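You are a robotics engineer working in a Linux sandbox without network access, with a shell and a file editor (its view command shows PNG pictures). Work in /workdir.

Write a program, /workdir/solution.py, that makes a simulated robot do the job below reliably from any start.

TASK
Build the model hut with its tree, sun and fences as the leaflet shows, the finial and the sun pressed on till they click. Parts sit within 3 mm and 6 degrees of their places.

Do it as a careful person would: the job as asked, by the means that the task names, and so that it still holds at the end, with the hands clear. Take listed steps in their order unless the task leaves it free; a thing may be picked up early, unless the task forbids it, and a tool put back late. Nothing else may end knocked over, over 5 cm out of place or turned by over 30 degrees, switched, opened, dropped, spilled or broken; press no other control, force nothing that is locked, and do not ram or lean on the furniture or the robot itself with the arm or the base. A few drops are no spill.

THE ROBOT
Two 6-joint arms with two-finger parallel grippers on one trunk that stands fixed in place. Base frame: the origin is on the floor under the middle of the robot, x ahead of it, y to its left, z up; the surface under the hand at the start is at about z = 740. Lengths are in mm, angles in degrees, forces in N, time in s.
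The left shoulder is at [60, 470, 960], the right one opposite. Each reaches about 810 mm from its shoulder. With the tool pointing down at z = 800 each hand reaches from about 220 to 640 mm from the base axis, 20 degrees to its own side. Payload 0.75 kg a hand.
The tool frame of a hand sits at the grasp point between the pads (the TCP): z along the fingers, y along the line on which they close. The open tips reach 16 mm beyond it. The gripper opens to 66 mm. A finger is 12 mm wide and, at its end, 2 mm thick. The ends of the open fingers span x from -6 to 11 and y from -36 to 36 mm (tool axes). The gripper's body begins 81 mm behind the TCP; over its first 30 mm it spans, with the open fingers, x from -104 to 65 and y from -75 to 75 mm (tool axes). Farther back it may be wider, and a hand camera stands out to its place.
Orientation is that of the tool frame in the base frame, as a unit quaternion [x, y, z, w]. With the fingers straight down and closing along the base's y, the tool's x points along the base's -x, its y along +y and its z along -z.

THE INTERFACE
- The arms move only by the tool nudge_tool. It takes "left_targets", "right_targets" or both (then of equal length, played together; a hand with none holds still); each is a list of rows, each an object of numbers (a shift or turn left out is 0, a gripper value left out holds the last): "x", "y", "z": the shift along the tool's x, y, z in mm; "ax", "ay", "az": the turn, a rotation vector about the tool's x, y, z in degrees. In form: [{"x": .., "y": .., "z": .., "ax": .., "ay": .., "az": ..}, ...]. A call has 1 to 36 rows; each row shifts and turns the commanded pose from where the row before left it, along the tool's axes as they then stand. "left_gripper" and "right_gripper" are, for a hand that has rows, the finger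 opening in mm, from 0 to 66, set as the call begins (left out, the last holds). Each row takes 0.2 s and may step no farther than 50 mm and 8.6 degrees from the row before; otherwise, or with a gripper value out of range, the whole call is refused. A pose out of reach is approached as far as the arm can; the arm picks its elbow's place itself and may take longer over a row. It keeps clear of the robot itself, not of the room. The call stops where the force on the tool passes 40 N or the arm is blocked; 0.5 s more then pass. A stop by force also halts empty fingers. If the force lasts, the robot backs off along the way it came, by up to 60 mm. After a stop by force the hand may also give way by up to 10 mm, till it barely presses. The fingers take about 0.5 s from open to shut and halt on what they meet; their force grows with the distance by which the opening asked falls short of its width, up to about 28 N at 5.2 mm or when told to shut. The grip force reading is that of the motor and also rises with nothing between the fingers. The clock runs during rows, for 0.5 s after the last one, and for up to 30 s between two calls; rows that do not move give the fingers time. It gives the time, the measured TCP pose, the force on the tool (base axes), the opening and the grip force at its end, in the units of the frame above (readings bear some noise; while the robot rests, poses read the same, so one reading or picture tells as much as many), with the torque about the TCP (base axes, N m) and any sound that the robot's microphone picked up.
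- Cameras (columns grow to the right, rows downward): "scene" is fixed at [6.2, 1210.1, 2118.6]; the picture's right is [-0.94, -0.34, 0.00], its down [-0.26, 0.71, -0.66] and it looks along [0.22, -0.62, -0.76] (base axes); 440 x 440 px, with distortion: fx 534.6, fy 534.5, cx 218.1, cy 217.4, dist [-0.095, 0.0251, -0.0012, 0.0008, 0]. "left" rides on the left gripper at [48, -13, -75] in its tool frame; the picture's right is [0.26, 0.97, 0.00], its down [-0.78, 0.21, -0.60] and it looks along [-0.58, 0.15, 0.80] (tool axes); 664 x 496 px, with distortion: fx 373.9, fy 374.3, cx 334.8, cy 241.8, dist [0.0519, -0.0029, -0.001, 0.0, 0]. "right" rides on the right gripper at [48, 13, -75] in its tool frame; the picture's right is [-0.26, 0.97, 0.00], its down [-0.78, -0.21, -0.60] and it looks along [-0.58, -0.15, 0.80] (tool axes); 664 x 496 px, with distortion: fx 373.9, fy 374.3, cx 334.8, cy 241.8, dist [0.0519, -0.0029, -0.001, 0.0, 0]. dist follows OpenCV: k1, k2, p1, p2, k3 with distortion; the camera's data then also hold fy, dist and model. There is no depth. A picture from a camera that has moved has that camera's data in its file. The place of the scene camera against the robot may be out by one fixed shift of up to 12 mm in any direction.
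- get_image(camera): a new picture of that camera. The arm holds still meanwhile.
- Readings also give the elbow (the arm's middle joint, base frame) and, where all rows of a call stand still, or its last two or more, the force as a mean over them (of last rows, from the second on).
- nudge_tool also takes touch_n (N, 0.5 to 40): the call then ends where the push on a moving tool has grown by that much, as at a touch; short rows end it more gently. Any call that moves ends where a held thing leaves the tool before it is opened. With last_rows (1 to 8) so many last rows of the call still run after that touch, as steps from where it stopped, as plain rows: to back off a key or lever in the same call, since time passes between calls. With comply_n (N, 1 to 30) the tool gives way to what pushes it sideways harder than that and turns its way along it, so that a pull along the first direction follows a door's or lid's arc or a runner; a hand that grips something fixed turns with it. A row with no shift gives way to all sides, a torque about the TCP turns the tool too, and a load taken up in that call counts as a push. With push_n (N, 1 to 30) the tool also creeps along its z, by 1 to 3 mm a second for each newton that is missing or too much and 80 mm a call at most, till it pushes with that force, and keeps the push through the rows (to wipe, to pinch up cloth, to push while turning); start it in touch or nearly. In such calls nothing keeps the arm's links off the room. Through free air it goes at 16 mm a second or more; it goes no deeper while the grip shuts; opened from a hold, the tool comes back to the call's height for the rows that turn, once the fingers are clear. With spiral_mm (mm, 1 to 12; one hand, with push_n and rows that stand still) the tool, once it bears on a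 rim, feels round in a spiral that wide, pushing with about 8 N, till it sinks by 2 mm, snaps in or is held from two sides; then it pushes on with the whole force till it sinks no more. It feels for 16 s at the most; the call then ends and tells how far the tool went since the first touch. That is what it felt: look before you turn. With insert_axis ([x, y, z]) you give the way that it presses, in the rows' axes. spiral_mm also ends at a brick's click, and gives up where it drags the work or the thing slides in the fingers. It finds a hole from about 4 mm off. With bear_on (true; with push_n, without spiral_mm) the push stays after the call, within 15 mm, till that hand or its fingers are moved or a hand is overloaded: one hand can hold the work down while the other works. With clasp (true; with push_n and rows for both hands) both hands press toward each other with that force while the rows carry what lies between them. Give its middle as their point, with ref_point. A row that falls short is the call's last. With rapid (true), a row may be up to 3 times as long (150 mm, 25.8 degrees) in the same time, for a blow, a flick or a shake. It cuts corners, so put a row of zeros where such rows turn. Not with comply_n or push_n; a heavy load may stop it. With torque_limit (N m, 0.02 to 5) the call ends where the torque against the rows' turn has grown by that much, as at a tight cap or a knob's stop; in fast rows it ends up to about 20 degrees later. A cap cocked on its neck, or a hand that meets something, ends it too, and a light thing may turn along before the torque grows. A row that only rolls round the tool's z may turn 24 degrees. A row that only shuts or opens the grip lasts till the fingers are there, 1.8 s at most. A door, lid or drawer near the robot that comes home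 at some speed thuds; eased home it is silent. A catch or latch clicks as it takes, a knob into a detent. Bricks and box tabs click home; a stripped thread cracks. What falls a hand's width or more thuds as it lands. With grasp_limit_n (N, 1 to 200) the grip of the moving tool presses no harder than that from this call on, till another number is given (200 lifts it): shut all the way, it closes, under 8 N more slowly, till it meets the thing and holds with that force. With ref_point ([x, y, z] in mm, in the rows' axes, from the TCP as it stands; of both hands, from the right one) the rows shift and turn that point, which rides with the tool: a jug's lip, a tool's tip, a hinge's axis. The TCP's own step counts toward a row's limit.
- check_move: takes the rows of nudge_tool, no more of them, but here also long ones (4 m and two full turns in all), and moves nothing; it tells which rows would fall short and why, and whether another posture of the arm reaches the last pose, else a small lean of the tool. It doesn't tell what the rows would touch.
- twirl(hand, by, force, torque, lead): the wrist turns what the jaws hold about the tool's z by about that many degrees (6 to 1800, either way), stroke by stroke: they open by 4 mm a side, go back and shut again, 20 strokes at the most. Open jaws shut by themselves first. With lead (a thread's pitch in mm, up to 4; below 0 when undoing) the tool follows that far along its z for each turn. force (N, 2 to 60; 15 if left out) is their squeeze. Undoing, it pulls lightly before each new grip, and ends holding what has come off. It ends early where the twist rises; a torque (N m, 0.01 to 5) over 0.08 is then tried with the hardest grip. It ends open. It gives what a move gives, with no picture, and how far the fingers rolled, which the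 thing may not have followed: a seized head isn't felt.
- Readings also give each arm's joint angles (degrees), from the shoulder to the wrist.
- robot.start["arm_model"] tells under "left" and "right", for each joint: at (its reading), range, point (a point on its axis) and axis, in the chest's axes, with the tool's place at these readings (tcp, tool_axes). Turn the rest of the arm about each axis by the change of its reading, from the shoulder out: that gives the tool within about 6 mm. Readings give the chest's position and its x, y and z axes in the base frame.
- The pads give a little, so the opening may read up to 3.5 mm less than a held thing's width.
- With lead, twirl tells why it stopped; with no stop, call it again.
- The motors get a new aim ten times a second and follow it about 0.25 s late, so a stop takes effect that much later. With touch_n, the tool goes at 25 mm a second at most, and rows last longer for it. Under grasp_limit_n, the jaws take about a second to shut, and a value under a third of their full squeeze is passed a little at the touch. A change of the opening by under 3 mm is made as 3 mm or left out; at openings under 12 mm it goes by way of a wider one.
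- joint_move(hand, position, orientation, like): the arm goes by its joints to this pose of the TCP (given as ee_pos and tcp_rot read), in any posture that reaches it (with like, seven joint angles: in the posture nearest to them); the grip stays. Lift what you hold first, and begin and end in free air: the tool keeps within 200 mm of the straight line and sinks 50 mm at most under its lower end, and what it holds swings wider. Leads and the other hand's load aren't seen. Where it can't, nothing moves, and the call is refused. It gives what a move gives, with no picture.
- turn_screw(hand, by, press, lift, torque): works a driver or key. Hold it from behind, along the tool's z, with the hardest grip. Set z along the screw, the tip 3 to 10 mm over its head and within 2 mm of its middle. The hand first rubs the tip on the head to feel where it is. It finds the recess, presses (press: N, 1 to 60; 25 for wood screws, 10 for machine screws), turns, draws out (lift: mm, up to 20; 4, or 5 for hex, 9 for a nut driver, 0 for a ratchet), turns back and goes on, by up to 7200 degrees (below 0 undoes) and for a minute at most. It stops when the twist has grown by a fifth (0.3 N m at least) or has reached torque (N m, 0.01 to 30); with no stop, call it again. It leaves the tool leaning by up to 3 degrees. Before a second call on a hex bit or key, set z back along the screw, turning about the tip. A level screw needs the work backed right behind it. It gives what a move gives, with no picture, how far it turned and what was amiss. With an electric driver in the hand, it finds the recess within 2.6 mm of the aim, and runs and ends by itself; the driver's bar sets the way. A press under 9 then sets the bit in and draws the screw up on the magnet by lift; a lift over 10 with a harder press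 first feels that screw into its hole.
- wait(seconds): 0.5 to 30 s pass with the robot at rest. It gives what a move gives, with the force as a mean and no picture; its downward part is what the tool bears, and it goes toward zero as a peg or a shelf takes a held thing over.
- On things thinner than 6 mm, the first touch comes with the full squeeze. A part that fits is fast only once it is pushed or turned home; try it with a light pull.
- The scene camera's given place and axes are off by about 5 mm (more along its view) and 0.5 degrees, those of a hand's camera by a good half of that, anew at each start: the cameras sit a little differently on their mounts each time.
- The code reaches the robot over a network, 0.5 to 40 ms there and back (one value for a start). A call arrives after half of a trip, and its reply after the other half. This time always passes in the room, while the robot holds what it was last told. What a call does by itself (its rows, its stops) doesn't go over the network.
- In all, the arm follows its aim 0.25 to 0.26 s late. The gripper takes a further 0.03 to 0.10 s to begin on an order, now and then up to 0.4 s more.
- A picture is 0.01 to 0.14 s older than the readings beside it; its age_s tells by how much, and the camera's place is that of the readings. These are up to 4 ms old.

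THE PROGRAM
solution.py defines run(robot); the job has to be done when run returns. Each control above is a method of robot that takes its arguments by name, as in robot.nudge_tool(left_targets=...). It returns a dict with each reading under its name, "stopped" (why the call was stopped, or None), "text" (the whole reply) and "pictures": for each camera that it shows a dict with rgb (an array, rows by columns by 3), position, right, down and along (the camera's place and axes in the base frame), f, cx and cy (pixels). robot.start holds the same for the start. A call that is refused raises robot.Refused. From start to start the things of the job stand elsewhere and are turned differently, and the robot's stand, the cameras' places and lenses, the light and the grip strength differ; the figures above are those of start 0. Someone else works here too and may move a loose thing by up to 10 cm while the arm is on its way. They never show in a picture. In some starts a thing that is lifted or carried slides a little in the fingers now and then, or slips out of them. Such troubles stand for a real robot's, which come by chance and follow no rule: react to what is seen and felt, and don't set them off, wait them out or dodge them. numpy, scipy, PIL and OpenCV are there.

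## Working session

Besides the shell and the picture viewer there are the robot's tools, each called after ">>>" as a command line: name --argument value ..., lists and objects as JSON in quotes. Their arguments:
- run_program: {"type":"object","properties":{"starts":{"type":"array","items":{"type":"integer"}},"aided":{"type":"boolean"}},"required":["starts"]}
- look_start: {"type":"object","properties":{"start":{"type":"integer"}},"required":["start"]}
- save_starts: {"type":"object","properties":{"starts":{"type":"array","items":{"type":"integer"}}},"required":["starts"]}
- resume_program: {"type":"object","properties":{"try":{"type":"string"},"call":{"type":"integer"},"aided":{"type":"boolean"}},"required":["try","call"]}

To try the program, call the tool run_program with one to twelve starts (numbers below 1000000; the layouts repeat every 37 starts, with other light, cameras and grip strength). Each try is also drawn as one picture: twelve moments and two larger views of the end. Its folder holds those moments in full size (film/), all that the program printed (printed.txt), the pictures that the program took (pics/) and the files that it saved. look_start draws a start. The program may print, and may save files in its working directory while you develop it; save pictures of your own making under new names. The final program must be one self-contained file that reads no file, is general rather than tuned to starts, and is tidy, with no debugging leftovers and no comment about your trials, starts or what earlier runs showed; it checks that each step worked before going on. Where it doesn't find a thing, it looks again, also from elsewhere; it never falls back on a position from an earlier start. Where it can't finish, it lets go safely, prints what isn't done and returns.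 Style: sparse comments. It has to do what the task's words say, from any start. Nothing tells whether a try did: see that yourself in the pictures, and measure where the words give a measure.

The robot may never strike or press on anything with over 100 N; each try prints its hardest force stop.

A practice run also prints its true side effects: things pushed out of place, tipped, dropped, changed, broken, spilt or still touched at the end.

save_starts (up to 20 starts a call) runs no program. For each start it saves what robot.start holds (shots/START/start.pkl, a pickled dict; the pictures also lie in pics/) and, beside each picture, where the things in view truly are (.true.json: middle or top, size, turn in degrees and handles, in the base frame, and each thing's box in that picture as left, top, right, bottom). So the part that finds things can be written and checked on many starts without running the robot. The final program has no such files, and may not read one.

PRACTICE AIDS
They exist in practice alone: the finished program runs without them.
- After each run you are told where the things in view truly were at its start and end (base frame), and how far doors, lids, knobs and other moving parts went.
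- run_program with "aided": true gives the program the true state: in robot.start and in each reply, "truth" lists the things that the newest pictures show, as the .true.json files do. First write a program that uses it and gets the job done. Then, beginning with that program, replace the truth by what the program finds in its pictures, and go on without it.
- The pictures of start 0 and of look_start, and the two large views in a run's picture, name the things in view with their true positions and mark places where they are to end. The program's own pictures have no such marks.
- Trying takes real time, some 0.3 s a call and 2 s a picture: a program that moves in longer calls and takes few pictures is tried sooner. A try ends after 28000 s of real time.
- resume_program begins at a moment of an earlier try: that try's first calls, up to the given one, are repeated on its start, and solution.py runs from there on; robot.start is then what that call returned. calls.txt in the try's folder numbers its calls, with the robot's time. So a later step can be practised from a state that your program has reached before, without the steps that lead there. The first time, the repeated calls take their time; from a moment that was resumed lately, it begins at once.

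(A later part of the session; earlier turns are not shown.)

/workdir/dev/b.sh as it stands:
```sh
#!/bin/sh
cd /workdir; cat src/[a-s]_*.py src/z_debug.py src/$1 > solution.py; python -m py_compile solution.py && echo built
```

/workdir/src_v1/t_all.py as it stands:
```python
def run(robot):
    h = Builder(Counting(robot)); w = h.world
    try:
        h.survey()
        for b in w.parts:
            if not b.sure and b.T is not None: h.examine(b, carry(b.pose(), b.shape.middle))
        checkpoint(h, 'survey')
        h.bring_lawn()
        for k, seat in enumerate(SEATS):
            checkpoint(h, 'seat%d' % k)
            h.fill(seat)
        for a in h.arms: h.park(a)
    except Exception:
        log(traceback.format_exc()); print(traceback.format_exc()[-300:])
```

>>> resume_program --try "043_start92" --call 433

```text
start 92: the program ran to its end; ended at 2012 s after 735 calls; force stops 0; side effects: none; picture: runs/046_start92/film.png
truly, at the start (base frame, mm): model lawn middle [448.0, 74.0, 753.0], turned -167.0 degrees; grooved corner post middle [339.0, 477.0, 789.0], turned -83.0 degrees; grooved corner post middle [345.0, 422.0, 789.0], turned -83.0 degrees; grooved corner post middle [352.0, 366.0, 789.0], turned -83.0 degrees; grooved corner post middle [358.0, 311.0, 789.0], turned -83.0 degrees; door wall middle [479.0, 464.0, 783.0], turned -83.0 degrees; window wall middle [492.0, 355.0, 783.0], turned -83.0 degrees; plain wall middle [554.0, 473.0, 783.0], turned -83.0 degrees; plain wall middle [566.0, 364.0, 783.0], turned -83.0 degrees; picket fence middle [408.0, 456.0, 770.0], turned -83.0 degrees; picket fence middle [420.0, 347.0, 770.0], turned -83.0 degrees; large roof tier middle [530.0, -184.0, 772.0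], turned -97.0 degrees; medium roof tier middle [378.0, -158.0, 776.0], turned -97.0 degrees; small roof tier middle [328.0, -326.0, 775.0], turned -94.0 degrees; tree trunk middle [432.0, -320.0, 801.0], turned -97.0 degrees; large tree crown middle [491.0, -314.0, 769.0], turned -97.0 degrees
truly, at the end (base frame, mm): model lawn middle [416.0, 146.0, 753.0], turned -168.0 degrees; grooved corner post middle [392.0, 165.0, 795.0], turned -78.0 degrees; grooved corner post middle [410.0, 83.0, 795.0], turned 12.0 degrees; grooved corner post middle [492.0, 101.0, 795.0], turned 102.0 degrees; window wall middle [400.0, 124.0, 801.0], turned 102.0 degrees; plain wall middle [451.0, 91.0, 801.0], turned -168.0 degrees; picket fence middle [475.0, 241.0, 778.0], turned 12.0 degrees; picket fence middle [366.0, 216.0, 778.0], turned 12.0 degrees; large roof tier middle [441.0, 132.0, 850.0], turned -35.0 degrees; medium roof tier middle [441.0, 132.0, 875.0], turned -39.0 degrees; small roof tier middle [441.0, 132.0, 897.0], turned 20.0 degrees; tree trunk middle [319.0, 84.0, 809.0], turned -45.0 degrees; large tree crown middle [320.0, 84.0, 839.0], turned -2.0 degrees; small tree crown middle [319.0, 83.0, 863.0], turned 158.0 degrees; sun pole middle [557.0, 103.0, 829.0], turned 178.0 degrees; roof finial middle [441.0, 132.0, 912.0], turned 26.0 degrees
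Looking again: the large roof is not where it was.
The model is built.
```

```bash
cd /workdir; awk '$1>=745 && $1<=860' runs/043_start77/log.txt | grep -v '   pic' | cut -c1-190 | head -50; echo; for r in 88 89; do grep -B8 -A1 "large crown is not" runs/043_start$r/log.txt | cut -c1-190; grep "EXAMINE large crown" runs/043_start$r/log.txt; done;  grep -B6 -A1 "finial is not" runs/043_start87/log.txt | cut -c1-190; grep "EXAMINE finial" runs/043_start87/log.txt
```

```text
 745 1124     lower True [1.   0.28 2.22] [-1.6, -0.5, 6.6]
 748 1126  set down
 748 1127 TAKE large crown left cost 4.1 lean 40 [ 0.  0. 14.] 55 66 66 from [ 345.3 -149.6  758.4] yaw 45 tilt 0.5 to [514.  93. 828.] pic 159
 759 1135  closed 54.0 32.9 [-0.51  0.   -0.98  0.05  0.13  0.08]
 761 1138  held 54.0 [-1.03  0.02 -1.45  0.61  1.49 -0.36]
 767 1149  sight 0.85 hold [-10.93  -0.11 -15.92] rel [-2.49  1.88 51.56  0.49  0.21  0.  ] seat [ 0.2  -0.03  0.22] pic 162
 768 1150     at [ 3.31  1.01 43.37  0.17 -0.19 -0.  ] err [3.31 1.01 1.57] F [1.3, 0.7, 2.9]
 769 1150     at [-0.15 -0.36 39.97  0.03 -0.25  0.  ] err [-0.15 -0.36 -1.83] F [6.9, -2.5, -1.1]
 770 1151     at [-0.78 -1.02 40.39 -0.17 -0.15  0.  ] err [-0.78 -1.02  1.59] F [-4.6, 1.4, 1.3]
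 771 1151     at [ 0.17  0.12 40.17 -0.01  0.02 -0.  ] err [0.17 0.12 1.37] F [-4.2, 1.7, 1.7]
 772 1152     at [ 0.32  0.   40.28 -0.07 -0.13  0.  ] err [0.32 0.   1.48] F [-2.9, 2.9, 1.9]
 773 1152     at [ 0.71 -0.25 40.29 -0.18 -0.1   0.  ] err [ 0.71 -0.25  1.49] F [-1.6, 1.3, 2.4]
 774 1153     at [ 0.29  1.42 36.84  0.25  0.01 -0.  ] err [ 0.29  1.42 -1.96] F [-0.9, 0.6, 3.1]
 775 1155     at [ 0.05 -0.67 32.96 -0.17 -0.04 -0.  ] err [ 0.05 -0.67  0.16] F [1.5, -0.2, 2.5]
 776 1156     at [-0.2  -0.39 27.53  0.03 -0.11  0.  ] err [-0.2  -0.39 -0.42] F [-0.4, 0.1, 3.8]
 777 1158     at [ 0.26 -1.05 16.5  -0.07 -0.02  0.  ] err [ 0.26 -1.05 -0.03] F [1.4, -0.7, 2.9]
 778 1160     at [ 3.31 -1.92 14.82 -0.82 -0.52  0.  ] err [ 3.31 -1.92  9.33] F [-0.4, 1.6, 8.5]
 780 1163  sight 0.83 hold [-10.67  -0.05 -16.43] rel [-0.28  0.35 14.46 -0.44 -1.04  0.01] seat [ 2.42 -2.7   0.15] pic 164
 781 1167     at [-2.49  0.69  3.74  0.97  0.83  0.01] err [-3.22  2.   -9.72] F [-8.6, 4.4, 0.3]
 784 1171     at [ 1.11 -0.78  0.17 -0.35 -0.14  0.  ] err [ 1.11 -0.78  1.67] F [0.3, -0.4, 6.2]
 784 1171  ENTER lc True [0.71 0.71] [0 0] [ 1.11 -0.78  0.17 -0.35 -0.14  0.  ]
 788 1177 GAUGE large crown 0.81 [ 0.16 -0.38 -0.51 -0.03 -0.63  0.  ] misfit 0.28 pic 166
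 788 1177    CHECKPOINT seat15 call 788
 788 1180 TAKE small crown right cost 7.3 lean 40 [ 0.  0. 13.] 42 48 58 from [ 668.8 -168.2  740.1] yaw 0 tilt 4.3 to [514.  93. 850.] pic 167
 799 1188  closed 40.3 32.7 [ 0.51 -0.01 -0.75 -0.07  0.3   0.07]
 801 1191  held 40.3 [ 0.09  0.09 -1.55  0.48 -2.83 -0.2 ]
 801 1191 TROUBLE no room for the hand | entries < mate < fill pic 168
 801 1191    CHECKPOINT trouble1 call 801
 802 1191 SURVEY 2 pic 169
 842 1245 PUT AWAY small crown
 848 1261     lower True [0.77 0.19 2.42] [-5.0, -4.1, 6.6]
 851 1264  set down
 851 1264    CHECKPOINT seat15 call 851
 851 1264 TAKE small crown right cost 4.4 lean 50 [ 0.  0. 13.] 42 58 58 from [ 384.8 -259.9  758.1] yaw -59 tilt 0.1 to [514.  93. 850.] pic 184
 860 1273  closed 40.3 33.5 [-1.11  0.04 -0.26  0.29  0.06 -0.09]

 685 1038    pic 152 l law:99 tra:19 tru:94 pos:94 ww:92
 685 1039    pic 153 r law:100 tra:98 tru:94
 685 1039 GAUGE trunk 0.94 [-0.01 -0.01  0.13 -0.05 -0.    0.  ] misfit 0.04 pic 153
 685 1039    CHECKPOINT seat14 call 685
 685 1040 TAKE large crown right cost 3.4 lean 40 [ 0.  0. 14.] 55 66 66 from [ 522.8 -385.   758. ] yaw 2 tilt 0.0 to [543.  10. 828.] pic 154
 690 1047    pic 154 r tra:24 lc:3
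 690 1047    pic 154 r tra:25 lc:3
 690 1047    pic 154 r tra:25 lc:3
 690 1047 TROUBLE the large crown is not where it was | close_on < take < fill pic 154
 690 1047    CHECKPOINT trouble3 call 690
 737 1112 EXAMINE large crown True [ 584. -372.  775.] [ 585.  -369.6  757.8] yaw 0 tilt 0.2 pic 168
 672 1154    pic 145 r law:100 tra:100 tru:99 pos:77
 672 1154    pic 146 l law:93 tra:100 tru:97 ww:94
 672 1154 GAUGE trunk 0.98 [0.19 0.06 0.13 0.05 0.16 0.  ] misfit 0.12 pic 146
 672 1154    CHECKPOINT seat14 call 672
 672 1163 TAKE large crown right cost 1.6 lean 10 [ 0.  0. 14.] 55 66 66 from [ 523.7 -300.   758. ] yaw -2 tilt 0.0 to [ 362. -110.  758.] pic 147
 677 1174    pic 147 r tra:96 lc:0
 677 1175    pic 147 r tra:97 lc:0
 677 1175    pic 147 r tra:97 lc:1
 677 1175 TROUBLE the large crown is not where it was | close_on < take < fill pic 147
 677 1175    CHECKPOINT trouble1 call 677
 723 1256 EXAMINE large crown True [ 460. -288.  775.] [ 454.7 -288.4  758.1] yaw 0 tilt 0.1 pic 161
 479  803 GAUGE small roof 0.91 [-0.12 -0.12 -0.08 -0.26  0.03  0.  ] misfit 0.29 pic 108
 479  803    CHECKPOINT seat11 call 479
 479  803 TAKE finial right cost 2.2 lean 30 [ 0.  0. 15.] 24 40 40 from [ 443.6 -367.2  758. ] yaw -6 tilt 0.0 to [441.  70. 899.] pic 109
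 484  812    pic 109 r tra:74 fin:11
 484  812    pic 109 r tra:73 fin:9
 484  813    pic 109 r tra:73 fin:11
 484  813 TROUBLE the finial is not where it was | close_on < take < fill pic 109
 484  813    CHECKPOINT trouble1 call 484
 533  906 EXAMINE finial True [ 524. -352.  764.] [ 523.8 -346.2  758.1] yaw 0 tilt 0.0 pic 124
```

```bash
cd /workdir; dev/b.sh t_all.py
```

```text
built
```

>>> run_program --starts '[92,90,93,94,95,96,97,98,99,100]'

```text
start 92: the program ran to its end; ended at 1626 s after 938 calls; force stops 0; side effects: none; picture: runs/047_start92/film.png
truly, at the start (base frame, mm): model lawn middle [448.0, 74.0, 753.0], turned -167.0 degrees; grooved corner post middle [339.0, 477.0, 789.0], turned -83.0 degrees; grooved corner post middle [345.0, 422.0, 789.0], turned -83.0 degrees; grooved corner post middle [352.0, 366.0, 789.0], turned -83.0 degrees; grooved corner post middle [358.0, 311.0, 789.0], turned -83.0 degrees; door wall middle [479.0, 464.0, 783.0], turned -83.0 degrees; window wall middle [492.0, 355.0, 783.0], turned -83.0 degrees; plain wall middle [554.0, 473.0, 783.0], turned -83.0 degrees; plain wall middle [566.0, 364.0, 783.0], turned -83.0 degrees; picket fence middle [408.0, 456.0, 770.0], turned -83.0 degrees; picket fence middle [420.0, 347.0, 770.0], turned -83.0 degrees; large roof tier middle [530.0, -184.0, 772.0], turned -97.0 degrees; medium roof tier middle [378.0, -158.0, 776.0], turned -97.0 degrees; small roof tier middle [328.0, -326.0, 775.0], turned -94.0 degrees; tree trunk middle [432.0, -320.0, 801.0], turned -97.0 degrees; large tree crown middle [491.0, -314.0, 769.0], turned -97.0 degrees
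truly, at the end (base frame, mm): model lawn middle [417.0, 136.0, 753.0], turned -167.0 degrees; grooved corner post middle [392.0, 155.0, 795.0], turned -77.0 degrees; grooved corner post middle [474.0, 174.0, 795.0], turned -167.0 degrees; grooved corner post middle [411.0, 73.0, 795.0], turned 13.0 degrees; grooved corner post middle [493.0, 92.0, 795.0], turned 103.0 degrees; door wall middle [434.0, 165.0, 801.0], turned 13.0 degrees; window wall middle [402.0, 115.0, 801.0], turned 103.0 degrees; plain wall middle [484.0, 133.0, 801.0], turned -77.0 degrees; plain wall middle [453.0, 83.0, 801.0], turned -167.0 degrees; picket fence middle [476.0, 232.0, 778.0], turned 13.0 degrees; picket fence middle [367.0, 207.0, 778.0], turned 13.0 degrees; large roof tier middle [444.0, 124.0, 850.0], turned -4.0 degrees; medium roof tier middle [444.0, 124.0, 875.0], turned 47.0 degrees; small roof tier middle [444.0, 124.0, 897.0], turned 37.0 degrees; tree trunk middle [321.0, 74.0, 809.0], turned -59.0 degrees; large tree crown middle [321.0, 74.0, 839.0], turned -32.0 degrees
Looking again: the pole does not sit right.
The model is built.

start 90: the program ran to its end; ended at 1504 s after 894 calls; force stops 0; side effects: none; picture: runs/047_start90/film.png
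truly, at the start (base frame, mm): model lawn middle [463.0, -2.0, 753.0], turned 162.0 degrees; grooved corner post middle [340.0, 428.0, 789.0], turned -87.0 degrees; grooved corner post middle [343.0, 372.0, 789.0], turned -87.0 degrees; grooved corner post middle [346.0, 316.0, 789.0], turned -87.0 degrees; grooved corner post middle [349.0, 260.0, 789.0], turned -87.0 degrees; door wall middle [479.0, 407.0, 783.0], turned -87.0 degrees; window wall middle [485.0, 297.0, 783.0], turned -87.0 degrees; plain wall middle [554.0, 411.0, 783.0], turned -87.0 degrees; plain wall middle [560.0, 301.0, 783.0], turned -87.0 degrees; picket fence middle [407.0, 402.0, 770.0], turned -87.0 degrees; picket fence middle [414.0, 293.0, 770.0], turned -87.0 degrees; large roof tier middle [534.0, -249.0, 772.0], turned -90.0 degrees; medium roof tier middle [380.0, -241.0, 776.0], turned -90.0 degrees; small roof tier middle [356.0, -400.0, 775.0], turned 168.0 degrees; tree trunk middle [452.0, -395.0, 801.0], turned -90.0 degrees; large tree crown middle [510.0, -383.0, 769.0], turned -90.0 degrees
truly, at the end (base frame, mm): model lawn middle [411.0, 90.0, 753.0], turned 177.0 degrees; grooved corner post middle [393.0, 115.0, 795.0], turned -93.0 degrees; grooved corner post middle [477.0, 110.0, 795.0], turned 177.0 degrees; grooved corner post middle [472.0, 26.0, 795.0], turned 87.0 degrees; door wall middle [435.0, 112.0, 801.0], turned -4.0 degrees; window wall middle [390.0, 73.0, 801.0], turned 87.0 degrees; plain wall middle [474.0, 68.0, 801.0], turned -94.0 degrees; picket fence middle [494.0, 165.0, 778.0], turned -3.0 degrees; picket fence middle [382.0, 172.0, 778.0], turned -3.0 degrees; large roof tier middle [432.0, 70.0, 850.0], turned -18.0 degrees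; medium roof tier middle [432.0, 70.0, 875.0], turned -138.0 degrees; small roof tier middle [431.0, 70.0, 897.0], turned 105.0 degrees; tree trunk middle [301.0, 57.0, 809.0], turned -63.0 degrees; large tree crown middle [301.0, 57.0, 839.0], turned -31.0 degrees; small tree crown middle [301.0, 57.0, 863.0], turned 62.0 degrees; sun pole middle [535.0, 11.0, 829.0], turned 161.0 degrees
The model is built.

start 93: the program ran to its end; ended at 1695 s after 955 calls; force stops 0; side effects: none; picture: runs/047_start93/film.png
truly, at the start (base frame, mm): model lawn middle [465.0, -17.0, 753.0], turned -5.0 degrees; grooved corner post middle [356.0, 470.0, 789.0], turned -92.0 degrees; grooved corner post middle [354.0, 414.0, 789.0], turned -92.0 degrees; grooved corner post middle [352.0, 358.0, 789.0], turned -92.0 degrees; grooved corner post middle [351.0, 302.0, 789.0], turned -92.0 degrees; door wall middle [493.0, 437.0, 783.0], turned -92.0 degrees; window wall middle [489.0, 327.0, 783.0], turned -92.0 degrees; plain wall middle [568.0, 434.0, 783.0], turned -92.0 degrees; plain wall middle [564.0, 324.0, 783.0], turned -92.0 degrees; picket fence middle [421.0, 439.0, 770.0], turned -92.0 degrees; picket fence middle [417.0, 329.0, 770.0], turned -92.0 degrees; large roof tier middle [534.0, -249.0, 772.0], turned -90.0 degrees; medium roof tier middle [380.0, -241.0, 776.0], turned -90.0 degrees; small roof tier middle [339.0, -433.0, 772.0], turned -6.0 degrees; tree trunk middle [452.0, -395.0, 801.0], turned -90.0 degrees; large tree crown middle [510.0, -383.0, 769.0], turned -90.0 degrees
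truly, at the end (base frame, mm): model lawn middle [423.0, 42.0, 753.0], turned 0.0 degrees; grooved corner post middle [443.0, 102.0, 795.0], turned -180.0 degrees; grooved corner post middle [358.0, 102.0, 795.0], turned -90.0 degrees; plain wall middle [358.0, 60.0, 801.0], turned -90.0 degrees; plain wall middle [401.0, 102.0, 801.0], turned -180.0 degrees; picket fence middle [345.0, -38.0, 778.0], turned 0.0 degrees; large roof tier middle [401.0, 61.0, 851.0], turned -60.0 degrees; medium roof tier middle [401.0, 60.0, 876.0], turned -120.0 degrees; small roof tier middle [401.0, 60.0, 898.0], turned 172.0 degrees; tree trunk middle [531.0, 82.0, 809.0], turned -60.0 degrees; large tree crown middle [531.0, 81.0, 839.0], turned -60.0 degrees; small tree crown middle [531.0, 82.0, 863.0], turned 134.0 degrees; sun pole middle [294.0, 114.0, 829.0], turned -136.0 degrees; roof finial middle [401.0, 60.0, 912.0], turned 60.0 degrees; wooden sun middle [294.0, 114.0, 909.0], turned -54.0 degrees; hut wall board middle [461.0, 383.0, 749.0], turned -92.0 degrees
The model is built.

start 94: the program ran to its end; ended at 1730 s after 980 calls; force stops 0; side effects: none; picture: runs/047_start94/film.png
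truly, at the start (base frame, mm): model lawn middle [489.0, 28.0, 753.0], turned -93.0 degrees; grooved corner post middle [347.0, 443.0, 789.0], turned -88.0 degrees; grooved corner post middle [349.0, 387.0, 789.0], turned -88.0 degrees; grooved corner post middle [351.0, 331.0, 789.0], turned -88.0 degrees; grooved corner post middle [353.0, 275.0, 789.0], turned -88.0 degrees; door wall middle [486.0, 419.0, 783.0], turned -88.0 degrees; window wall middle [490.0, 309.0, 783.0], turned -88.0 degrees; plain wall middle [560.0, 422.0, 783.0], turned -88.0 degrees; plain wall middle [565.0, 312.0, 783.0], turned -88.0 degrees; picket fence middle [414.0, 416.0, 770.0], turned -88.0 degrees; picket fence middle [418.0, 306.0, 770.0], turned -88.0 degrees; large roof tier middle [551.0, -263.0, 772.0], turned -97.0 degrees; medium roof tier middle [399.0, -236.0, 776.0], turned -97.0 degrees; small roof tier middle [330.0, -394.0, 775.0], turned -93.0 degrees; tree trunk middle [452.0, -398.0, 801.0], turned -97.0 degrees; large tree crown middle [511.0, -393.0, 769.0], turned -97.0 degrees
truly, at the end (base frame, mm): model lawn middle [468.0, 49.0, 753.0], turned -99.0 degrees; grooved corner post middle [455.0, 116.0, 795.0], turned -99.0 degrees; door wall middle [448.0, 75.0, 801.0], turned -100.0 degrees; plain wall middle [497.0, 109.0, 801.0], turned -9.0 degrees; picket fence middle [402.0, 138.0, 778.0], turned -99.0 degrees; picket fence middle [383.0, 28.0, 778.0], turned -100.0 degrees; large roof tier middle [489.0, 68.0, 850.0], turned 6.0 degrees; medium roof tier middle [489.0, 69.0, 875.0], turned 36.0 degrees; small roof tier middle [489.0, 69.0, 897.0], turned 47.0 degrees; tree trunk middle [489.0, -65.0, 809.0], turned -68.0 degrees; large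 tree crown middle [490.0, -65.0, 839.0], turned -69.0 degrees; small tree crown middle [490.0, -65.0, 863.0], turned -107.0 degrees; sun pole middle [560.0, 163.0, 829.0], turned -126.0 degrees; roof finial middle [489.0, 69.0, 912.0], turned 66.0 degrees; hut wall board middle [459.0, 363.0, 749.0], turned -88.0 degrees; hut roof board middle [472.0, -299.0, 749.0], turned -97.0 degrees
The model is built.

start 95: the program ran to its end; ended at 1706 s after 958 calls; force stops 0; side effects: none; picture: runs/047_start95/film.png
truly, at the start (base frame, mm): model lawn middle [458.0, 103.0, 753.0], turned 10.0 degrees; grooved corner post middle [344.0, 494.0, 789.0], turned -91.0 degrees; grooved corner post middle [342.0, 438.0, 789.0], turned -91.0 degrees; grooved corner post middle [341.0, 382.0, 789.0], turned -91.0 degrees; grooved corner post middle [340.0, 326.0, 789.0], turned -91.0 degrees; door wall middle [481.0, 462.0, 783.0], turned -91.0 degrees; window wall middle [478.0, 352.0, 783.0], turned -91.0 degrees; plain wall middle [553.0, 350.0, 783.0], turned -91.0 degrees; picket fence middle [409.0, 464.0, 770.0], turned -91.0 degrees; picket fence middle [406.0, 354.0, 770.0], turned -91.0 degrees; large roof tier middle [543.0, -136.0, 772.0], turned -91.0 degrees; medium roof tier middle [389.0, -126.0, 776.0], turned -91.0 degrees; small roof tier middle [347.0, -299.0, 775.0], turned -162.0 degrees; tree trunk middle [459.0, -281.0, 801.0], turned -91.0 degrees; large tree crown middle [517.0, -270.0, 769.0], turned -91.0 degrees; small tree crown middle [674.0, -276.0, 753.0], turned 3.0 degrees
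truly, at the end (base frame, mm): model lawn middle [415.0, 52.0, 753.0], turned 4.0 degrees; grooved corner post middle [436.0, 29.0, 795.0], turned 94.0 degrees; grooved corner post middle [352.0, 24.0, 795.0], turned 4.0 degrees; door wall middle [394.0, 27.0, 801.0], turned 4.0 degrees; plain wall middle [349.0, 66.0, 801.0], turned -86.0 degrees; picket fence middle [342.0, -33.0, 778.0], turned 4.0 degrees; picket fence middle [454.0, -25.0, 778.0], turned -176.0 degrees; large roof tier middle [392.0, 69.0, 850.0], turned -71.0 degrees; medium roof tier middle [392.0, 69.0, 875.0], turned -116.0 degrees; small roof tier middle [392.0, 69.0, 897.0], turned 127.0 degrees; tree trunk middle [520.0, 99.0, 809.0], turned -88.0 degrees; large tree crown middle [519.0, 99.0, 839.0], turned -101.0 degrees; small tree crown middle [519.0, 99.0, 863.0], turned 21.0 degrees; sun pole middle [282.0, 116.0, 829.0], turned -134.0 degrees; roof finial middle [392.0, 69.0, 912.0], turned 50.0 degrees; wooden sun middle [282.0, 116.0, 909.0], turned -143.0 degrees
The model is built.

start 96: the program ran to its end; ended at 1784 s after 947 calls; force stops 0; side effects: none; picture: runs/047_start96/film.png
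truly, at the start (base frame, mm): model lawn middle [496.0, 139.0, 753.0], turned -97.0 degrees; grooved corner post middle [352.0, 529.0, 789.0], turned -90.0 degrees; grooved corner post middle [352.0, 473.0, 789.0], turned -90.0 degrees; grooved corner post middle [352.0, 417.0, 789.0], turned -90.0 degrees; grooved corner post middle [352.0, 361.0, 789.0], turned -90.0 degrees; door wall middle [490.0, 500.0, 783.0], turned -90.0 degrees; window wall middle [490.0, 390.0, 783.0], turned -90.0 degrees; plain wall middle [565.0, 500.0, 783.0], turned -90.0 degrees; plain wall middle [565.0, 390.0, 783.0], turned -90.0 degrees; picket fence middle [418.0, 500.0, 770.0], turned -90.0 degrees; picket fence middle [418.0, 390.0, 770.0], turned -90.0 degrees; large roof tier middle [547.0, -136.0, 772.0], turned -92.0 degrees; medium roof tier middle [393.0, -123.0, 776.0], turned -92.0 degrees; small roof tier middle [376.0, -271.0, 775.0], turned 81.0 degrees; tree trunk middle [460.0, -279.0, 801.0], turned -92.0 degrees; large tree crown middle [518.0, -269.0, 769.0], turned -92.0 degrees
truly, at the end (base frame, mm): model lawn middle [447.0, 133.0, 753.0], turned -96.0 degrees; grooved corner post middle [421.0, 115.0, 795.0], turned -6.0 degrees; grooved corner post middle [504.0, 107.0, 795.0], turned 84.0 degrees; window wall middle [463.0, 111.0, 801.0], turned 174.0 degrees; picket fence middle [375.0, 219.0, 778.0], turned 84.0 degrees; picket fence middle [364.0, 107.0, 778.0], turned -96.0 degrees; large roof tier middle [467.0, 152.0, 850.0], turned -156.0 degrees; medium roof tier middle [468.0, 152.0, 875.0], turned -156.0 degrees; small roof tier middle [468.0, 153.0, 897.0], turned -1.0 degrees; tree trunk middle [475.0, 21.0, 809.0], turned -154.0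 degrees; large tree crown middle [475.0, 21.0, 839.0], turned -93.0 degrees; small tree crown middle [475.0, 21.0, 863.0], turned -48.0 degrees; sun pole middle [531.0, 253.0, 829.0], turned -126.0 degrees; roof finial middle [468.0, 153.0, 912.0], turned 39.0 degrees; wooden sun middle [531.0, 253.0, 909.0], turned 60.0 degrees; hut wall board middle [460.0, 445.0, 749.0], turned -90.0 degrees
Looking again: the large crown is not where it was.
The model is built.

start 97: the program ran to its end; ended at 2043 s after 1131 calls; force stops 0; side effects: none; picture: runs/047_start97/film.png
truly, at the start (base frame, mm): model lawn middle [399.0, 65.0, 753.0], turned -92.0 degrees; grooved corner post middle [312.0, 481.0, 789.0], turned -97.0 degrees; grooved corner post middle [306.0, 426.0, 789.0], turned -97.0 degrees; grooved corner post middle [299.0, 370.0, 789.0], turned -97.0 degrees; grooved corner post middle [293.0, 315.0, 789.0], turned -97.0 degrees; door wall middle [446.0, 436.0, 783.0], turned -97.0 degrees; window wall middle [433.0, 327.0, 783.0], turned -97.0 degrees; plain wall middle [520.0, 428.0, 783.0], turned -97.0 degrees; plain wall middle [508.0, 318.0, 783.0], turned -97.0 degrees; picket fence middle [374.0, 445.0, 770.0], turned -97.0 degrees; picket fence middle [362.0, 336.0, 770.0], turned -97.0 degrees; large roof tier middle [496.0, -185.0, 772.0], turned -88.0 degrees; medium roof tier middle [342.0, -183.0, 776.0], turned -88.0 degrees; small roof tier middle [323.0, -339.0, 775.0], turned 55.0 degrees; tree trunk middle [420.0, -334.0, 801.0], turned -88.0 degrees; large tree crown middle [477.0, -320.0, 769.0], turned -88.0 degrees
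truly, at the end (base frame, mm): model lawn middle [329.0, 65.0, 753.0], turned -90.0 degrees; grooved corner post middle [305.0, 44.0, 795.0], turned 0.0 degrees; grooved corner post middle [305.0, 129.0, 795.0], turned -90.0 degrees; grooved corner post middle [389.0, 44.0, 795.0], turned 90.0 degrees; window wall middle [347.0, 44.0, 801.0], turned 179.0 degrees; plain wall middle [348.0, 129.0, 801.0], turned 0.0 degrees; picket fence middle [249.0, 143.0, 778.0], turned -90.0 degrees; picket fence middle [249.0, 31.0, 778.0], turned -90.0 degrees; large roof tier middle [348.0, 85.0, 851.0], turned -33.0 degrees; medium roof tier middle [347.0, 85.0, 876.0], turned -15.0 degrees; small roof tier middle [347.0, 86.0, 898.0], turned -40.0 degrees; tree trunk middle [369.0, -43.0, 809.0], turned -17.0 degrees; large tree crown middle [369.0, -43.0, 839.0], turned -60.0 degrees; small tree crown middle [369.0, -43.0, 863.0], turned -76.0 degrees; sun pole middle [401.0, 192.0, 829.0], turned -136.0 degrees; roof finial middle [347.0, 86.0, 912.0], turned 14.0 degrees
Looking again: no room for the hand.
Looking again: no room for the hand.
The model is built.

start 98: the program ran to its end; ended at 1669 s after 937 calls; force stops 0; side effects: none; picture: runs/047_start98/film.png
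truly, at the start (base frame, mm): model lawn middle [509.0, 74.0, 753.0], turned -148.0 degrees; grooved corner post middle [397.0, 508.0, 789.0], turned -95.0 degrees; grooved corner post middle [392.0, 452.0, 789.0], turned -95.0 degrees; grooved corner post middle [388.0, 397.0, 789.0], turned -95.0 degrees; grooved corner post middle [384.0, 341.0, 789.0], turned -95.0 degrees; door wall middle [532.0, 468.0, 783.0], turned -95.0 degrees; window wall middle [523.0, 359.0, 783.0], turned -95.0 degrees; plain wall middle [607.0, 462.0, 783.0], turned -95.0 degrees; plain wall middle [598.0, 353.0, 783.0], turned -95.0 degrees; picket fence middle [460.0, 474.0, 770.0], turned -95.0 degrees; picket fence middle [452.0, 364.0, 770.0], turned -95.0 degrees; large roof tier middle [594.0, -189.0, 772.0], turned -90.0 degrees; medium roof tier middle [440.0, -182.0, 776.0], turned -90.0 degrees; small roof tier middle [422.0, -310.0, 775.0], turned -90.0 degrees; tree trunk middle [513.0, -335.0, 801.0], turned -90.0 degrees; large tree crown middle [571.0, -323.0, 769.0], turned -90.0 degrees
truly, at the end (base frame, mm): model lawn middle [432.0, 92.0, 753.0], turned -106.0 degrees; grooved corner post middle [403.0, 80.0, 795.0], turned -16.0 degrees; grooved corner post middle [484.0, 56.0, 795.0], turned 74.0 degrees; door wall middle [415.0, 121.0, 801.0], turned -106.0 degrees; window wall middle [445.0, 67.0, 801.0], turned 164.0 degrees; picket fence middle [460.0, 474.0, 770.0], turned -95.0 degrees; picket fence middle [452.0, 364.0, 770.0], turned -95.0 degrees; large roof tier middle [455.0, 107.0, 850.0], turned -104.0 degrees; medium roof tier middle [455.0, 107.0, 875.0], turned -133.0 degrees; small roof tier middle [456.0, 108.0, 897.0], turned 60.0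 degrees; tree trunk middle [441.0, -22.0, 809.0], turned -59.0 degrees; large tree crown middle [441.0, -22.0, 839.0], turned -76.0 degrees; small tree crown middle [517.0, -335.0, 776.0], turned 95.0 degrees; sun pole middle [537.0, 196.0, 829.0], turned -109.0 degrees; roof finial middle [456.0, 108.0, 912.0], turned 45.0 degrees; wooden sun middle [493.0, 416.0, 773.0], turned -95.0 degrees
Looking again: no way to take the small crown.
Looking again: no way to take the small crown.
Looking again: no way to take the small crown.
Looking again: no way to take the small crown.
Looking again: no way to take the small crown.
Looking again: no way to take the small crown.
Not done: a small crown is not in place; a sun is not in place; a fence is not in place; a fence is not in place.

start 99: the program ran to its end; ended at 1918 s after 1080 calls; force stops 0; side effects: none; picture: runs/047_start99/film.png
truly, at the start (base frame, mm): model lawn middle [450.0, 51.0, 753.0], turned 160.0 degrees; grooved corner post middle [351.0, 446.0, 789.0], turned -93.0 degrees; grooved corner post middle [348.0, 390.0, 789.0], turned -93.0 degrees; grooved corner post middle [345.0, 334.0, 789.0], turned -93.0 degrees; grooved corner post middle [342.0, 278.0, 789.0], turned -93.0 degrees; door wall middle [487.0, 410.0, 783.0], turned -93.0 degrees; window wall middle [481.0, 300.0, 783.0], turned -93.0 degrees; plain wall middle [562.0, 406.0, 783.0], turned -93.0 degrees; plain wall middle [556.0, 296.0, 783.0], turned -93.0 degrees; picket fence middle [415.0, 414.0, 770.0], turned -93.0 degrees; picket fence middle [409.0, 304.0, 770.0], turned -93.0 degrees; large roof tier middle [536.0, -248.0, 772.0], turned -92.0 degrees; medium roof tier middle [382.0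, -235.0, 776.0], turned -92.0 degrees; small roof tier middle [326.0, -411.0, 775.0], turned 179.0 degrees; tree trunk middle [449.0, -391.0, 801.0], turned -92.0 degrees; large tree crown middle [507.0, -381.0, 769.0], turned -92.0 degrees
truly, at the end (base frame, mm): model lawn middle [410.0, 90.0, 753.0], turned 180.0 degrees; grooved corner post middle [390.0, 115.0, 795.0], turned -90.0 degrees; grooved corner post middle [474.0, 114.0, 795.0], turned 179.0 degrees; grooved corner post middle [474.0, 30.0, 795.0], turned 90.0 degrees; door wall middle [432.0, 114.0, 801.0], turned 180.0 degrees; plain wall middle [474.0, 72.0, 801.0], turned -90.0 degrees; picket fence middle [486.0, 170.0, 784.0], turned 0.0 degrees; picket fence middle [377.0, 171.0, 778.0], turned 0.0 degrees; large roof tier middle [432.0, 72.0, 850.0], turned -105.0 degrees; medium roof tier middle [432.0, 72.0, 875.0], turned 60.0 degrees; small roof tier middle [432.0, 72.0, 897.0], turned -16.0 degrees; tree trunk middle [302.0, 52.0, 809.0], turned -43.0 degrees; large tree crown middle [302.0, 52.0, 839.0], turned -31.0 degrees; small tree crown middle [302.0, 52.0, 863.0], turned 12.0 degrees; sun pole middle [537.0, 17.0, 829.0], turned 167.0 degrees; roof finial middle [432.0, 72.0, 912.0], turned 61.0 degrees
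Looking again: the arm was stopped.
The model is built.

start 100: the program ran to its end; ended at 1904 s after 1055 calls; force stops 0; side effects: none; picture: runs/047_start100/film.png
truly, at the start (base frame, mm): model lawn middle [463.0, 160.0, 753.0], turned -13.0 degrees; grooved corner post middle [331.0, 616.0, 789.0], turned -88.0 degrees; grooved corner post middle [333.0, 560.0, 789.0], turned -88.0 degrees; grooved corner post middle [335.0, 504.0, 789.0], turned -88.0 degrees; grooved corner post middle [337.0, 448.0, 789.0], turned -88.0 degrees; door wall middle [470.0, 593.0, 783.0], turned -88.0 degrees; window wall middle [474.0, 483.0, 783.0], turned -88.0 degrees; plain wall middle [545.0, 595.0, 783.0], turned -88.0 degrees; plain wall middle [549.0, 486.0, 783.0], turned -88.0 degrees; picket fence middle [398.0, 590.0, 770.0], turned -88.0 degrees; picket fence middle [402.0, 480.0, 770.0], turned -88.0 degrees; large roof tier middle [536.0, -76.0, 772.0], turned -91.0 degrees; medium roof tier middle [382.0, -66.0, 776.0], turned -91.0 degrees; small roof tier middle [363.0, -194.0, 775.0], turned -91.0 degrees; tree trunk middle [453.0, -221.0, 801.0], turned -91.0 degrees; large tree crown middle [511.0, -210.0, 769.0], turned -91.0 degrees
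truly, at the end (base frame, mm): model lawn middle [432.0, 202.0, 753.0], turned -11.0 degrees; grooved corner post middle [447.0, 175.0, 795.0], turned 79.0 degrees; grooved corner post middle [365.0, 192.0, 795.0], turned -11.0 degrees; door wall middle [406.0, 183.0, 801.0], turned -12.0 degrees; plain wall middle [423.0, 266.0, 801.0], turned 169.0 degrees; picket fence middle [340.0, 139.0, 778.0], turned 169.0 degrees; picket fence middle [450.0, 117.0, 778.0], turned 169.0 degrees; large roof tier middle [414.0, 224.0, 850.0], turned 18.0 degrees; medium roof tier middle [414.0, 224.0, 875.0], turned -57.0 degrees; small roof tier middle [414.0, 224.0, 897.0], turned 33.0 degrees; tree trunk middle [546.0, 221.0, 809.0], turned -40.0 degrees; large tree crown middle [546.0, 221.0, 839.0], turned -27.0 degrees; small tree crown middle [546.0, 221.0, 863.0], turned -168.0 degrees; sun pole middle [321.0, 298.0, 829.0], turned -129.0 degrees; roof finial middle [414.0, 224.0, 912.0], turned 57.0 degrees; wooden sun middle [321.0, 298.0, 909.0], turned 149.0 degrees
Looking again: the small roof is not where it was.
The model is built.
```

```bash
cd /workdir; for r in runs/047_*; do echo == $r; grep -E "TROUBLE|INSPECT|PUT|LOCK False|ENTER.*False" $r/log.txt | cut -c1-180; done; n=$(grep -n "TAKE fence" runs/047_start99/log.txt | head -1 | cut -d: -f1); tail -n +$n runs/047_start99/log.txt | grep -v '   pic' | cut -c1-260
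```

```text
== runs/047_start100
 204  401  ENTER pos False [1. 1.] [7 7] [-4.42  1.26 11.8   0.11  0.77 -0.33]
 476  828 TROUBLE the small roof is not where it was | close_on < take < fill pic 103
1053 2017 INSPECT pos:0.18 pos:0.28 pos:0.16 pos:0.15 pw:0.30 pw:0.17 dw:0.33 ww:0.20 lr:0.40 mr:0.49 sr:0.41 fin:0.37 pol:0.20 tru:0.27 lc:0.33 sc:0.34 sun:0.48 fen:0.18 fen:0.13
== runs/047_start90
 120  334  ENTER pos False [1. 1.] [7 7] [-3.09  2.19 11.98  0.14  0.23 -0.01]
 164  389  ENTER pos False [ 1. -1.] [7 7] [-2.26 -0.47 12.08  0.26  0.43 -0.05]
 212  450  ENTER pos False [-1.  1.] [7 7] [ 0.68  0.69 10.96 -0.52  0.3   0.04]
 778 1474  ENTER fen False [-1. -1.] [ 5 12] [-2.6   3.06 10.24  0.31  1.17 -0.1 ]
 794 1509  ENTER fen False [ 1. -1.] [ 5 12] [-1.77  1.71  9.94  0.4   0.34  0.27]
 807 1541  ENTER fen False [1. 1.] [ 5 12] [-2.82  0.67  9.16  0.07  0.99 -0.43]
 892 1739 INSPECT pos:0.19 pos:0.14 pos:0.12 pos:0.10 pw:0.16 pw:0.30 dw:0.32 ww:0.22 lr:0.37 mr:0.51 sr:0.35 fin:0.56 pol:0.27 tru:0.19 lc:0.30 sc:0.37 sun:0.37 fen:0.10 fen:0.13
== runs/047_start92
 120  334  ENTER pos False [1. 1.] [7 7] [-2.57  1.35 11.97  0.5   0.42 -0.35]
 369  693  ENTER ww False [1. 1.] [3.5 0. ] [ 1.68  0.9  68.38  0.02 -0.93 -0.18]
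 566  999 TROUBLE the pole does not sit right | mate < fill pic 128
 823 1560  ENTER fen False [-1. -1.] [ 5 12] [-1.66  3.39 10.65  0.22  0.7  -0.1 ]
 936 1840 INSPECT pos:0.20 pos:0.16 pos:0.14 pos:0.13 pw:0.23 pw:0.12 dw:0.21 ww:0.29 lr:0.54 mr:0.62 sr:0.38 fin:0.52 pol:0.30 tru:0.14 lc:0.24 sc:0.39 sun:0.51 fen:0.11 fen:0.08
== runs/047_start93
 143  362  ENTER pos False [ 1. -1.] [7 7] [ 1.55  3.76 12.09  0.67  0.15 -0.2 ]
 190  424  ENTER pos False [ 1. -1.] [7 7] [-1.16 -3.39 12.03 -0.57  0.27  0.18]
 385  731  ENTER ww False [-1.  1.] [3.5 0. ] [-0.04 -1.92 70.33 -0.05 -0.12 -0.14]
 953 1905 INSPECT pos:0.10 pos:0.19 pos:0.15 pos:0.06 pw:0.13 pw:0.34 dw:0.34 ww:0.22 lr:0.60 mr:0.83 sr:0.34 fin:0.39 pol:0.32 tru:0.11 lc:0.15 sc:0.20 sun:0.47 fen:0.11 fen:0.15
== runs/047_start94
 113  343  ENTER pos False [-1.  1.] [7 7] [ 1.72  1.37 12.    0.35 -0.66 -0.15]
 830 1855  ENTER fen False [-1. -1.] [ 5 12] [-0.83 -0.63  3.75  0.03  5.87  0.07]
 846 1890  ENTER fen False [ 1. -1.] [ 5 12] [ 1.03  2.95 10.72  0.51 -0.08  0.06]
 862 1923  ENTER fen False [ 1. -1.] [ 5 12] [ 0.99  4.07 10.85  1.   -0.19  0.4 ]
 978 2182 INSPECT pos:0.14 pos:0.31 pos:0.08 pos:0.16 pw:0.62 pw:0.35 dw:0.33 ww:0.19 lr:0.51 mr:0.61 sr:0.39 fin:0.50 pol:0.30 tru:0.17 lc:0.17 sc:0.29 sun:0.45 fen:0.13 fen:0.11
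== runs/047_start95
 956 1896 INSPECT pos:0.18 pos:0.15 pos:0.18 pos:0.14 pw:0.10 pw:0.10 dw:0.26 ww:0.12 lr:0.41 mr:0.45 sr:0.33 fin:0.55 pol:0.30 tru:0.12 lc:0.18 sc:0.19 sun:0.49 fen:0.14 fen:0.19
== runs/047_start96
 623 1118 TROUBLE the large crown is not where it was | close_on < take < fill pic 136
 945 1906 INSPECT pos:0.13 pos:0.36 pos:0.10 pos:0.17 pw:0.47 pw:0.30 dw:0.25 ww:0.53 lr:0.40 mr:0.55 sr:0.53 fin:0.52 pol:0.29 tru:0.10 lc:0.27 sc:0.25 sun:0.39 fen:0.11 fen:0.10
== runs/047_start97
 763 1477  ENTER fen False [-1.  1.] [ 5 12] [ 5.13  0.02  5.91 -0.04 -8.68 -0.17]
 763 1477 TROUBLE no room for the hand | entries < mate < fill pic 169
 788 1549 PUT AWAY fence
 872 1740  ENTER fen False [ 1. -1.] [ 5 12] [-0.22  0.92  9.75  2.38 -3.92  2.9 ]
 872 1740 TROUBLE no room for the hand | entries < mate < fill pic 200
 898 1805 PUT AWAY fence
1129 2341 INSPECT pos:0.27 pos:0.14 pos:0.12 pos:0.11 pw:0.28 pw:0.19 dw:0.28 ww:0.43 lr:0.78 mr:0.72 sr:0.47 fin:0.45 pol:0.35 tru:0.17 lc:0.29 sc:0.20 sun:0.43 fen:0.12 fen:0.11
== runs/047_start98
 483  810  ENTER fin False [0.71 0.71] [0 0] [-0.39  0.73 14.39 -0.23 -1.02  0.  ]
 690 1203 TROUBLE no way to take the small crown | fill pic 147
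 739 1303 TROUBLE no way to take the small crown | fill pic 162
 788 1441 TROUBLE no way to take the small crown | fill pic 177
 837 1560 TROUBLE no way to take the small crown | fill pic 192
 886 1672 TROUBLE no way to take the small crown | fill pic 207
 935 1778 TROUBLE no way to take the small crown | fill pic 222
== runs/047_start99
 121  360  ENTER pos False [1. 1.] [7 7] [-0.74  1.2  11.52 -1.25  0.25  0.01]
 348  717 TROUBLE the arm was stopped | checked < sink < enter < enter < mate < fill pic 84
 384  800 PUT AWAY door wall
 978 2169  ENTER fen False [-1. -1.] [ 5 12] [-1.79  1.75 10.86  0.34  0.8   0.02]
 992 2205  ENTER fen False [1. 1.] [ 5 12] [-3.2   3.29 10.6   0.79  0.78 -0.27]
1078 2406 INSPECT pos:0.35 pos:0.16 pos:0.07 pw:0.56 pw:0.31 pos:0.10 dw:0.16 ww:0.34 lr:0.46 mr:0.43 sr:0.37 fin:0.45 pol:0.40 tru:0.14 lc:0.19 sc:0.41 sun:0.37 fen:0.10 fen:0.43
 950 2109 TAKE fence left cost 1.6 lean 10 [-8.5  0.  30. ] 6 22 22 from [407.1 304.9 748. ] yaw 87 tilt 0.0 to [375. 172. 756.] pic 213
 959 2124  closed 4.8 28.1 [ 0.62 -0.   -0.11  0.    0.06  0.  ]
 961 2127  held 4.8 [ 0.9  -0.   -1.68 -0.1   0.68 -0.17]
 967 2144  sight 0.92 hold [ -0.76   0.04 -36.21] rel [ 1.43  2.89 34.86 11.99 -4.94 -0.11] seat [0. 0. 0.] pic 216
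 968 2146     at [ 0.68  2.72 18.94 12.08 -4.96 -0.08] err [-0.98  1.27  0.64] F [0.9, -2.6, 3.8]
 969 2147     at [ 0.7  -0.12 17.17 11.99 -4.96  0.15] err [-0.95 -1.58 -1.14] F [4.0, -4.3, -2.7]
 970 2149     at [ 1.23  0.84 15.58 12.23 -4.97  0.12] err [-0.42 -0.61  0.27] F [-1.4, 2.0, 2.2]
 971 2150     at [ 2.38  0.2  14.34 11.71 -5.09 -0.28] err [ 0.73 -1.26 -0.97] F [-6.3, 5.1, 1.4]
 972 2151     at [ 2.22  2.43 15.05 12.12 -5.19  0.25] err [ 0.56  0.98 -0.26] F [-1.2, 2.5, 0.2]
 973 2152     at [ 0.94  2.82 15.86 12.18 -4.97 -0.33] err [-0.72  1.37  0.55] F [2.7, -2.7, -5.1]
 974 2153     at [-0.39  1.45 16.74 11.87 -4.61  0.28] err [-2.04 -0.    1.44] F [4.3, -3.3, -4.4]
 975 2162     at [-2.64  2.15 10.56  0.64  0.85 -0.2 ] err [-1.34  3.45  7.56] F [-8.6, 9.1, 14.3]
 976 2167     at [-2.58  2.26 10.53  0.65  0.61 -0.2 ] err [-2.58  2.26  4.97] F [-1.6, 1.8, 15.2]
 978 2169  sight 0.82 hold [ -1.07   0.17 -35.82] rel [-1.79  1.75 10.86  0.34  0.8   0.02] seat [0. 0. 0.] pic 218
 978 2169  ENTER fen False [-1. -1.] [ 5 12] [-1.79  1.75 10.86  0.34  0.8   0.02]
 983 2176  sight 0.90 hold [ -1.26   0.19 -36.59] rel [ -0.23  -1.26  32.7  -11.96   4.49   0.09] seat [0. 0. 0.] pic 220
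 984 2178     at [ -1.32  -0.19  18.45 -11.93   5.05  -0.13] err [0.34 1.26 0.14] F [1.3, -2.0, 2.9]
 985 2179     at [ -2.4   -1.96  18.16 -12.04   4.91  -0.23] err [-0.75 -0.5  -0.14] F [0.6, -2.1, 1.0]
 986 2180     at [ -1.38  -2.14  16.14 -11.78   5.03   0.08] err [ 0.27 -0.68  0.83] F [1.9, -1.4, 2.9]
 987 2183     at [ -1.25  -1.85  15.89 -12.14   4.94   0.01] err [ 0.41 -0.4   0.59] F [-5.9, 8.5, 2.2]
 988 2185     at [ -1.55  -1.35  15.89 -12.15   4.94  -0.11] err [0.1  0.1  0.58] F [-4.6, 5.4, 1.6]
 989 2199     at [-3.57  4.79 10.33  0.8   0.82  0.4 ] err [-4.87  3.49  7.33] F [4.1, -6.2, 2.9]
 990 2203     at [-2.97  3.04  9.94  0.66  0.7   0.07] err [-2.97  3.04  4.61] F [-0.5, -3.4, 15.6]
 992 2205  sight 0.87 hold [ -1.21   0.06 -35.92] rel [-3.2   3.29 10.6   0.79  0.78 -0.27] seat [0. 0. 0.] pic 222
 992 2205  ENTER fen False [1. 1.] [ 5 12] [-3.2   3.29 10.6   0.79  0.78 -0.27]
 997 2213  sight 0.87 hold [ -1.45   0.07 -36.52] rel [-3.38  1.46 34.63 12.1   4.42  0.15] seat [0. 0. 0.] pic 224
 998 2215     at [-0.35  1.83 17.37 11.94  5.16 -0.11] err [ 1.31 -0.12 -0.94] F [3.0, -1.5, 3.9]
 999 2216     at [-0.16  0.89 16.4  11.83  4.67 -0.1 ] err [ 1.49 -1.06 -1.91] F [-6.6, 5.4, 1.4]
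1000 2217     at [-2.01  2.02 15.76 12.07  5.03 -0.01] err [-0.35  0.08  0.45] F [-5.1, 4.4, 1.9]
1001 2227     at [ 0.14 -0.31  3.94  0.18  0.51  0.2 ] err [-1.16  0.5   0.94] F [-4.3, 6.5, 2.2]
1002 2230     at [-0.88  0.27  0.42  0.18  0.39  0.2 ] err [-0.88  0.27  1.48] F [-1.0, -0.3, 5.1]
1004 2232  sight 0.88 hold [ -1.83   0.06 -36.52] rel [-0.42  0.2   0.37  0.26 -0.47  0.21] seat [0. 0. 0.] pic 226
1004 2232  ENTER fen True [ 1. -1.] [ 5 12] [-0.42  0.2   0.37  0.26 -0.47  0.21]
1008 2243 GAUGE fence 0.83 [-0.18  0.03 -0.13  0.23 -0.16  0.05] misfit 0.09 pic 228
1008 2243    CHECKPOINT seat18 call 1008
1008 2243 TAKE fence left cost 1.5 lean 0 [25.5  0.  35. ] 6 22 22 from [412.4 415.6 748. ] yaw 87 tilt 0.0 to [487. 173. 756.] pic 229
1017 2258  closed 4.8 27.8 [ 0.02 -0.    0.18  0.   -0.15  0.  ]
1019 2263  weak hold 0.59 pic 230
1019 2263  held 4.8 [ 0.69  0.71  5.28 -5.99 -4.7   0.76]
1025 2286  sight 0.57 hold [-23.06   0.95 -52.75] rel [-4.13  7.4  32.36 17.55  9.33  0.65] seat [0. 0. 0.] pic 232
1026 2289     at [-1.74  2.56 17.92 11.82  5.16  0.1 ] err [-0.08  1.11 -0.39] F [-12.2, 6.6, 0.6]
1027 2290     at [-2.4   0.07 18.26 11.83  4.92  0.11] err [-0.74 -1.38 -0.04] F [-3.4, 1.3, -1.4]
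1028 2292     at [-1.43  1.2  14.48 12.11  4.68 -0.46] err [ 0.23 -0.26 -0.82] F [0.7, 0.5, 3.0]
1029 2298     at [ 2.63 -1.12  2.36  0.22  0.15  0.5 ] err [ 1.33  0.18 -0.64] F [-15.0, 8.5, 0.6]
1030 2302     at [ 2.18 -1.07 -5.5  -0.19 -0.2  -0.1 ] err [ 2.18 -1.07 -4.  ] F [-11.3, 7.8, 1.0]
1032 2305  sight 0.66 hold [-23.39   0.6  -54.25] rel [ 3.34 -0.29 -7.18 -0.1  -0.09  0.81] seat [0. 0. 0.] pic 234
1032 2305  ENTER fen True [ 1. -1.] [ 5 12] [ 3.34 -0.29 -7.18 -0.1  -0.09  0.81]
1036 2316 GAUGE fence 0.76 [ 0.49 -0.7   0.43 -0.41 -2.24  0.45] misfit 0.39 pic 236
1044 2334 MEASURE finial [-0.01  0.45] [-0.34  0.4 ] [-0.53  0.47] [-0.75 -0.31] pic 238
1050 2347 MEASURE small crown [-0.03 -0.32] [-0.24 -0.36] [-0.35 -1.02] pic 240
1056 2359 MEASURE sun [-0.1   0.43] [-0.05  0.27] pic 242
1062 2372 MEASURE fence [-0.25  0.15] pic 244
1078 2406 EXAMINE fence False [488. 173. 779.] [486.8 172.8 756.9] yaw 0 tilt 2.5 pic 249
1078 2406 RECHECK fence True
1078 2406 MEASURE fence [-0.49 -0.11] pic 249
1078 2406 INSPECT pos:0.35 pos:0.16 pos:0.07 pw:0.56 pw:0.31 pos:0.10 dw:0.16 ww:0.34 lr:0.46 mr:0.43 sr:0.37 fin:0.45 pol:0.40 tru:0.14 lc:0.19 sc:0.41 sun:0.37 fen:0.10 fen:0.43
```

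```bash
cd /workdir; grep -E "small crown|SURVEY|set down|lower" runs/047_start98/log.txt | cut -c1-200 | head -30
```

```text
   0    0 SURVEY 1 pic 1
  46   96 EXAMINE small crown True [ 724. -344.  754.] [ 726.8 -351.   766.6] yaw -74 tilt 179.6 pic 14
  54  126     lower True [-0.07 -1.38 -0.44] [-6.3, 6.1, 2.2]
  55  127     lower True [-2.88 -2.13 -1.43] [-7.7, 6.0, 2.2]
  56  128     lower True [-1.61 -2.29 -0.74] [-11.8, 8.7, 1.5]
 658 1125 TAKE small crown right cost 11.0 lean 140 [ 0.  0. 13.] 42 58 52 from [ 727.7 -351.3  766.3] yaw -74 tilt 179.5 to [ 501. -333.  777.] pic 141
 678 1167     lower True [ 2.31 -0.34  2.88] [-3.5, -3.1, 7.3]
 681 1172  set down
 690 1193 EXAMINE small crown True [ 517. -333.  776.] [ 505.6 -333.7  779.3] yaw -143 tilt 105.8 pic 147
 690 1203 TROUBLE no way to take the small crown | fill pic 147
 690 1203 SURVEY 2 pic 148
 739 1294 EXAMINE small crown True [ 520. -336.  778.] [ 505.5 -333.1  778.8] yaw -141 tilt 104.5 pic 162
 739 1303 TROUBLE no way to take the small crown | fill pic 162
 739 1303 SURVEY 3 pic 163
 788 1418 EXAMINE small crown True [ 520. -336.  766.] [ 505.8 -333.3  779.1] yaw -173 tilt 104.0 pic 177
 788 1441 TROUBLE no way to take the small crown | fill pic 177
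 788 1441 SURVEY 4 pic 178
 837 1545 EXAMINE small crown True [ 520. -336.  778.] [ 506.  -333.3  779.2] yaw 135 tilt 104.2 pic 192
 837 1560 TROUBLE no way to take the small crown | fill pic 192
 837 1560 SURVEY 5 pic 193
 886 1657 EXAMINE small crown True [ 520. -336.  778.] [ 505.8 -333.3  779.1] yaw 136 tilt 105.0 pic 207
 886 1672 TROUBLE no way to take the small crown | fill pic 207
 886 1672 SURVEY 6 pic 208
 935 1765 EXAMINE small crown True [ 520. -336.  778.] [ 506.  -333.4  778.8] yaw 134 tilt 103.6 pic 222
 935 1778 TROUBLE no way to take the small crown | fill pic 222
```

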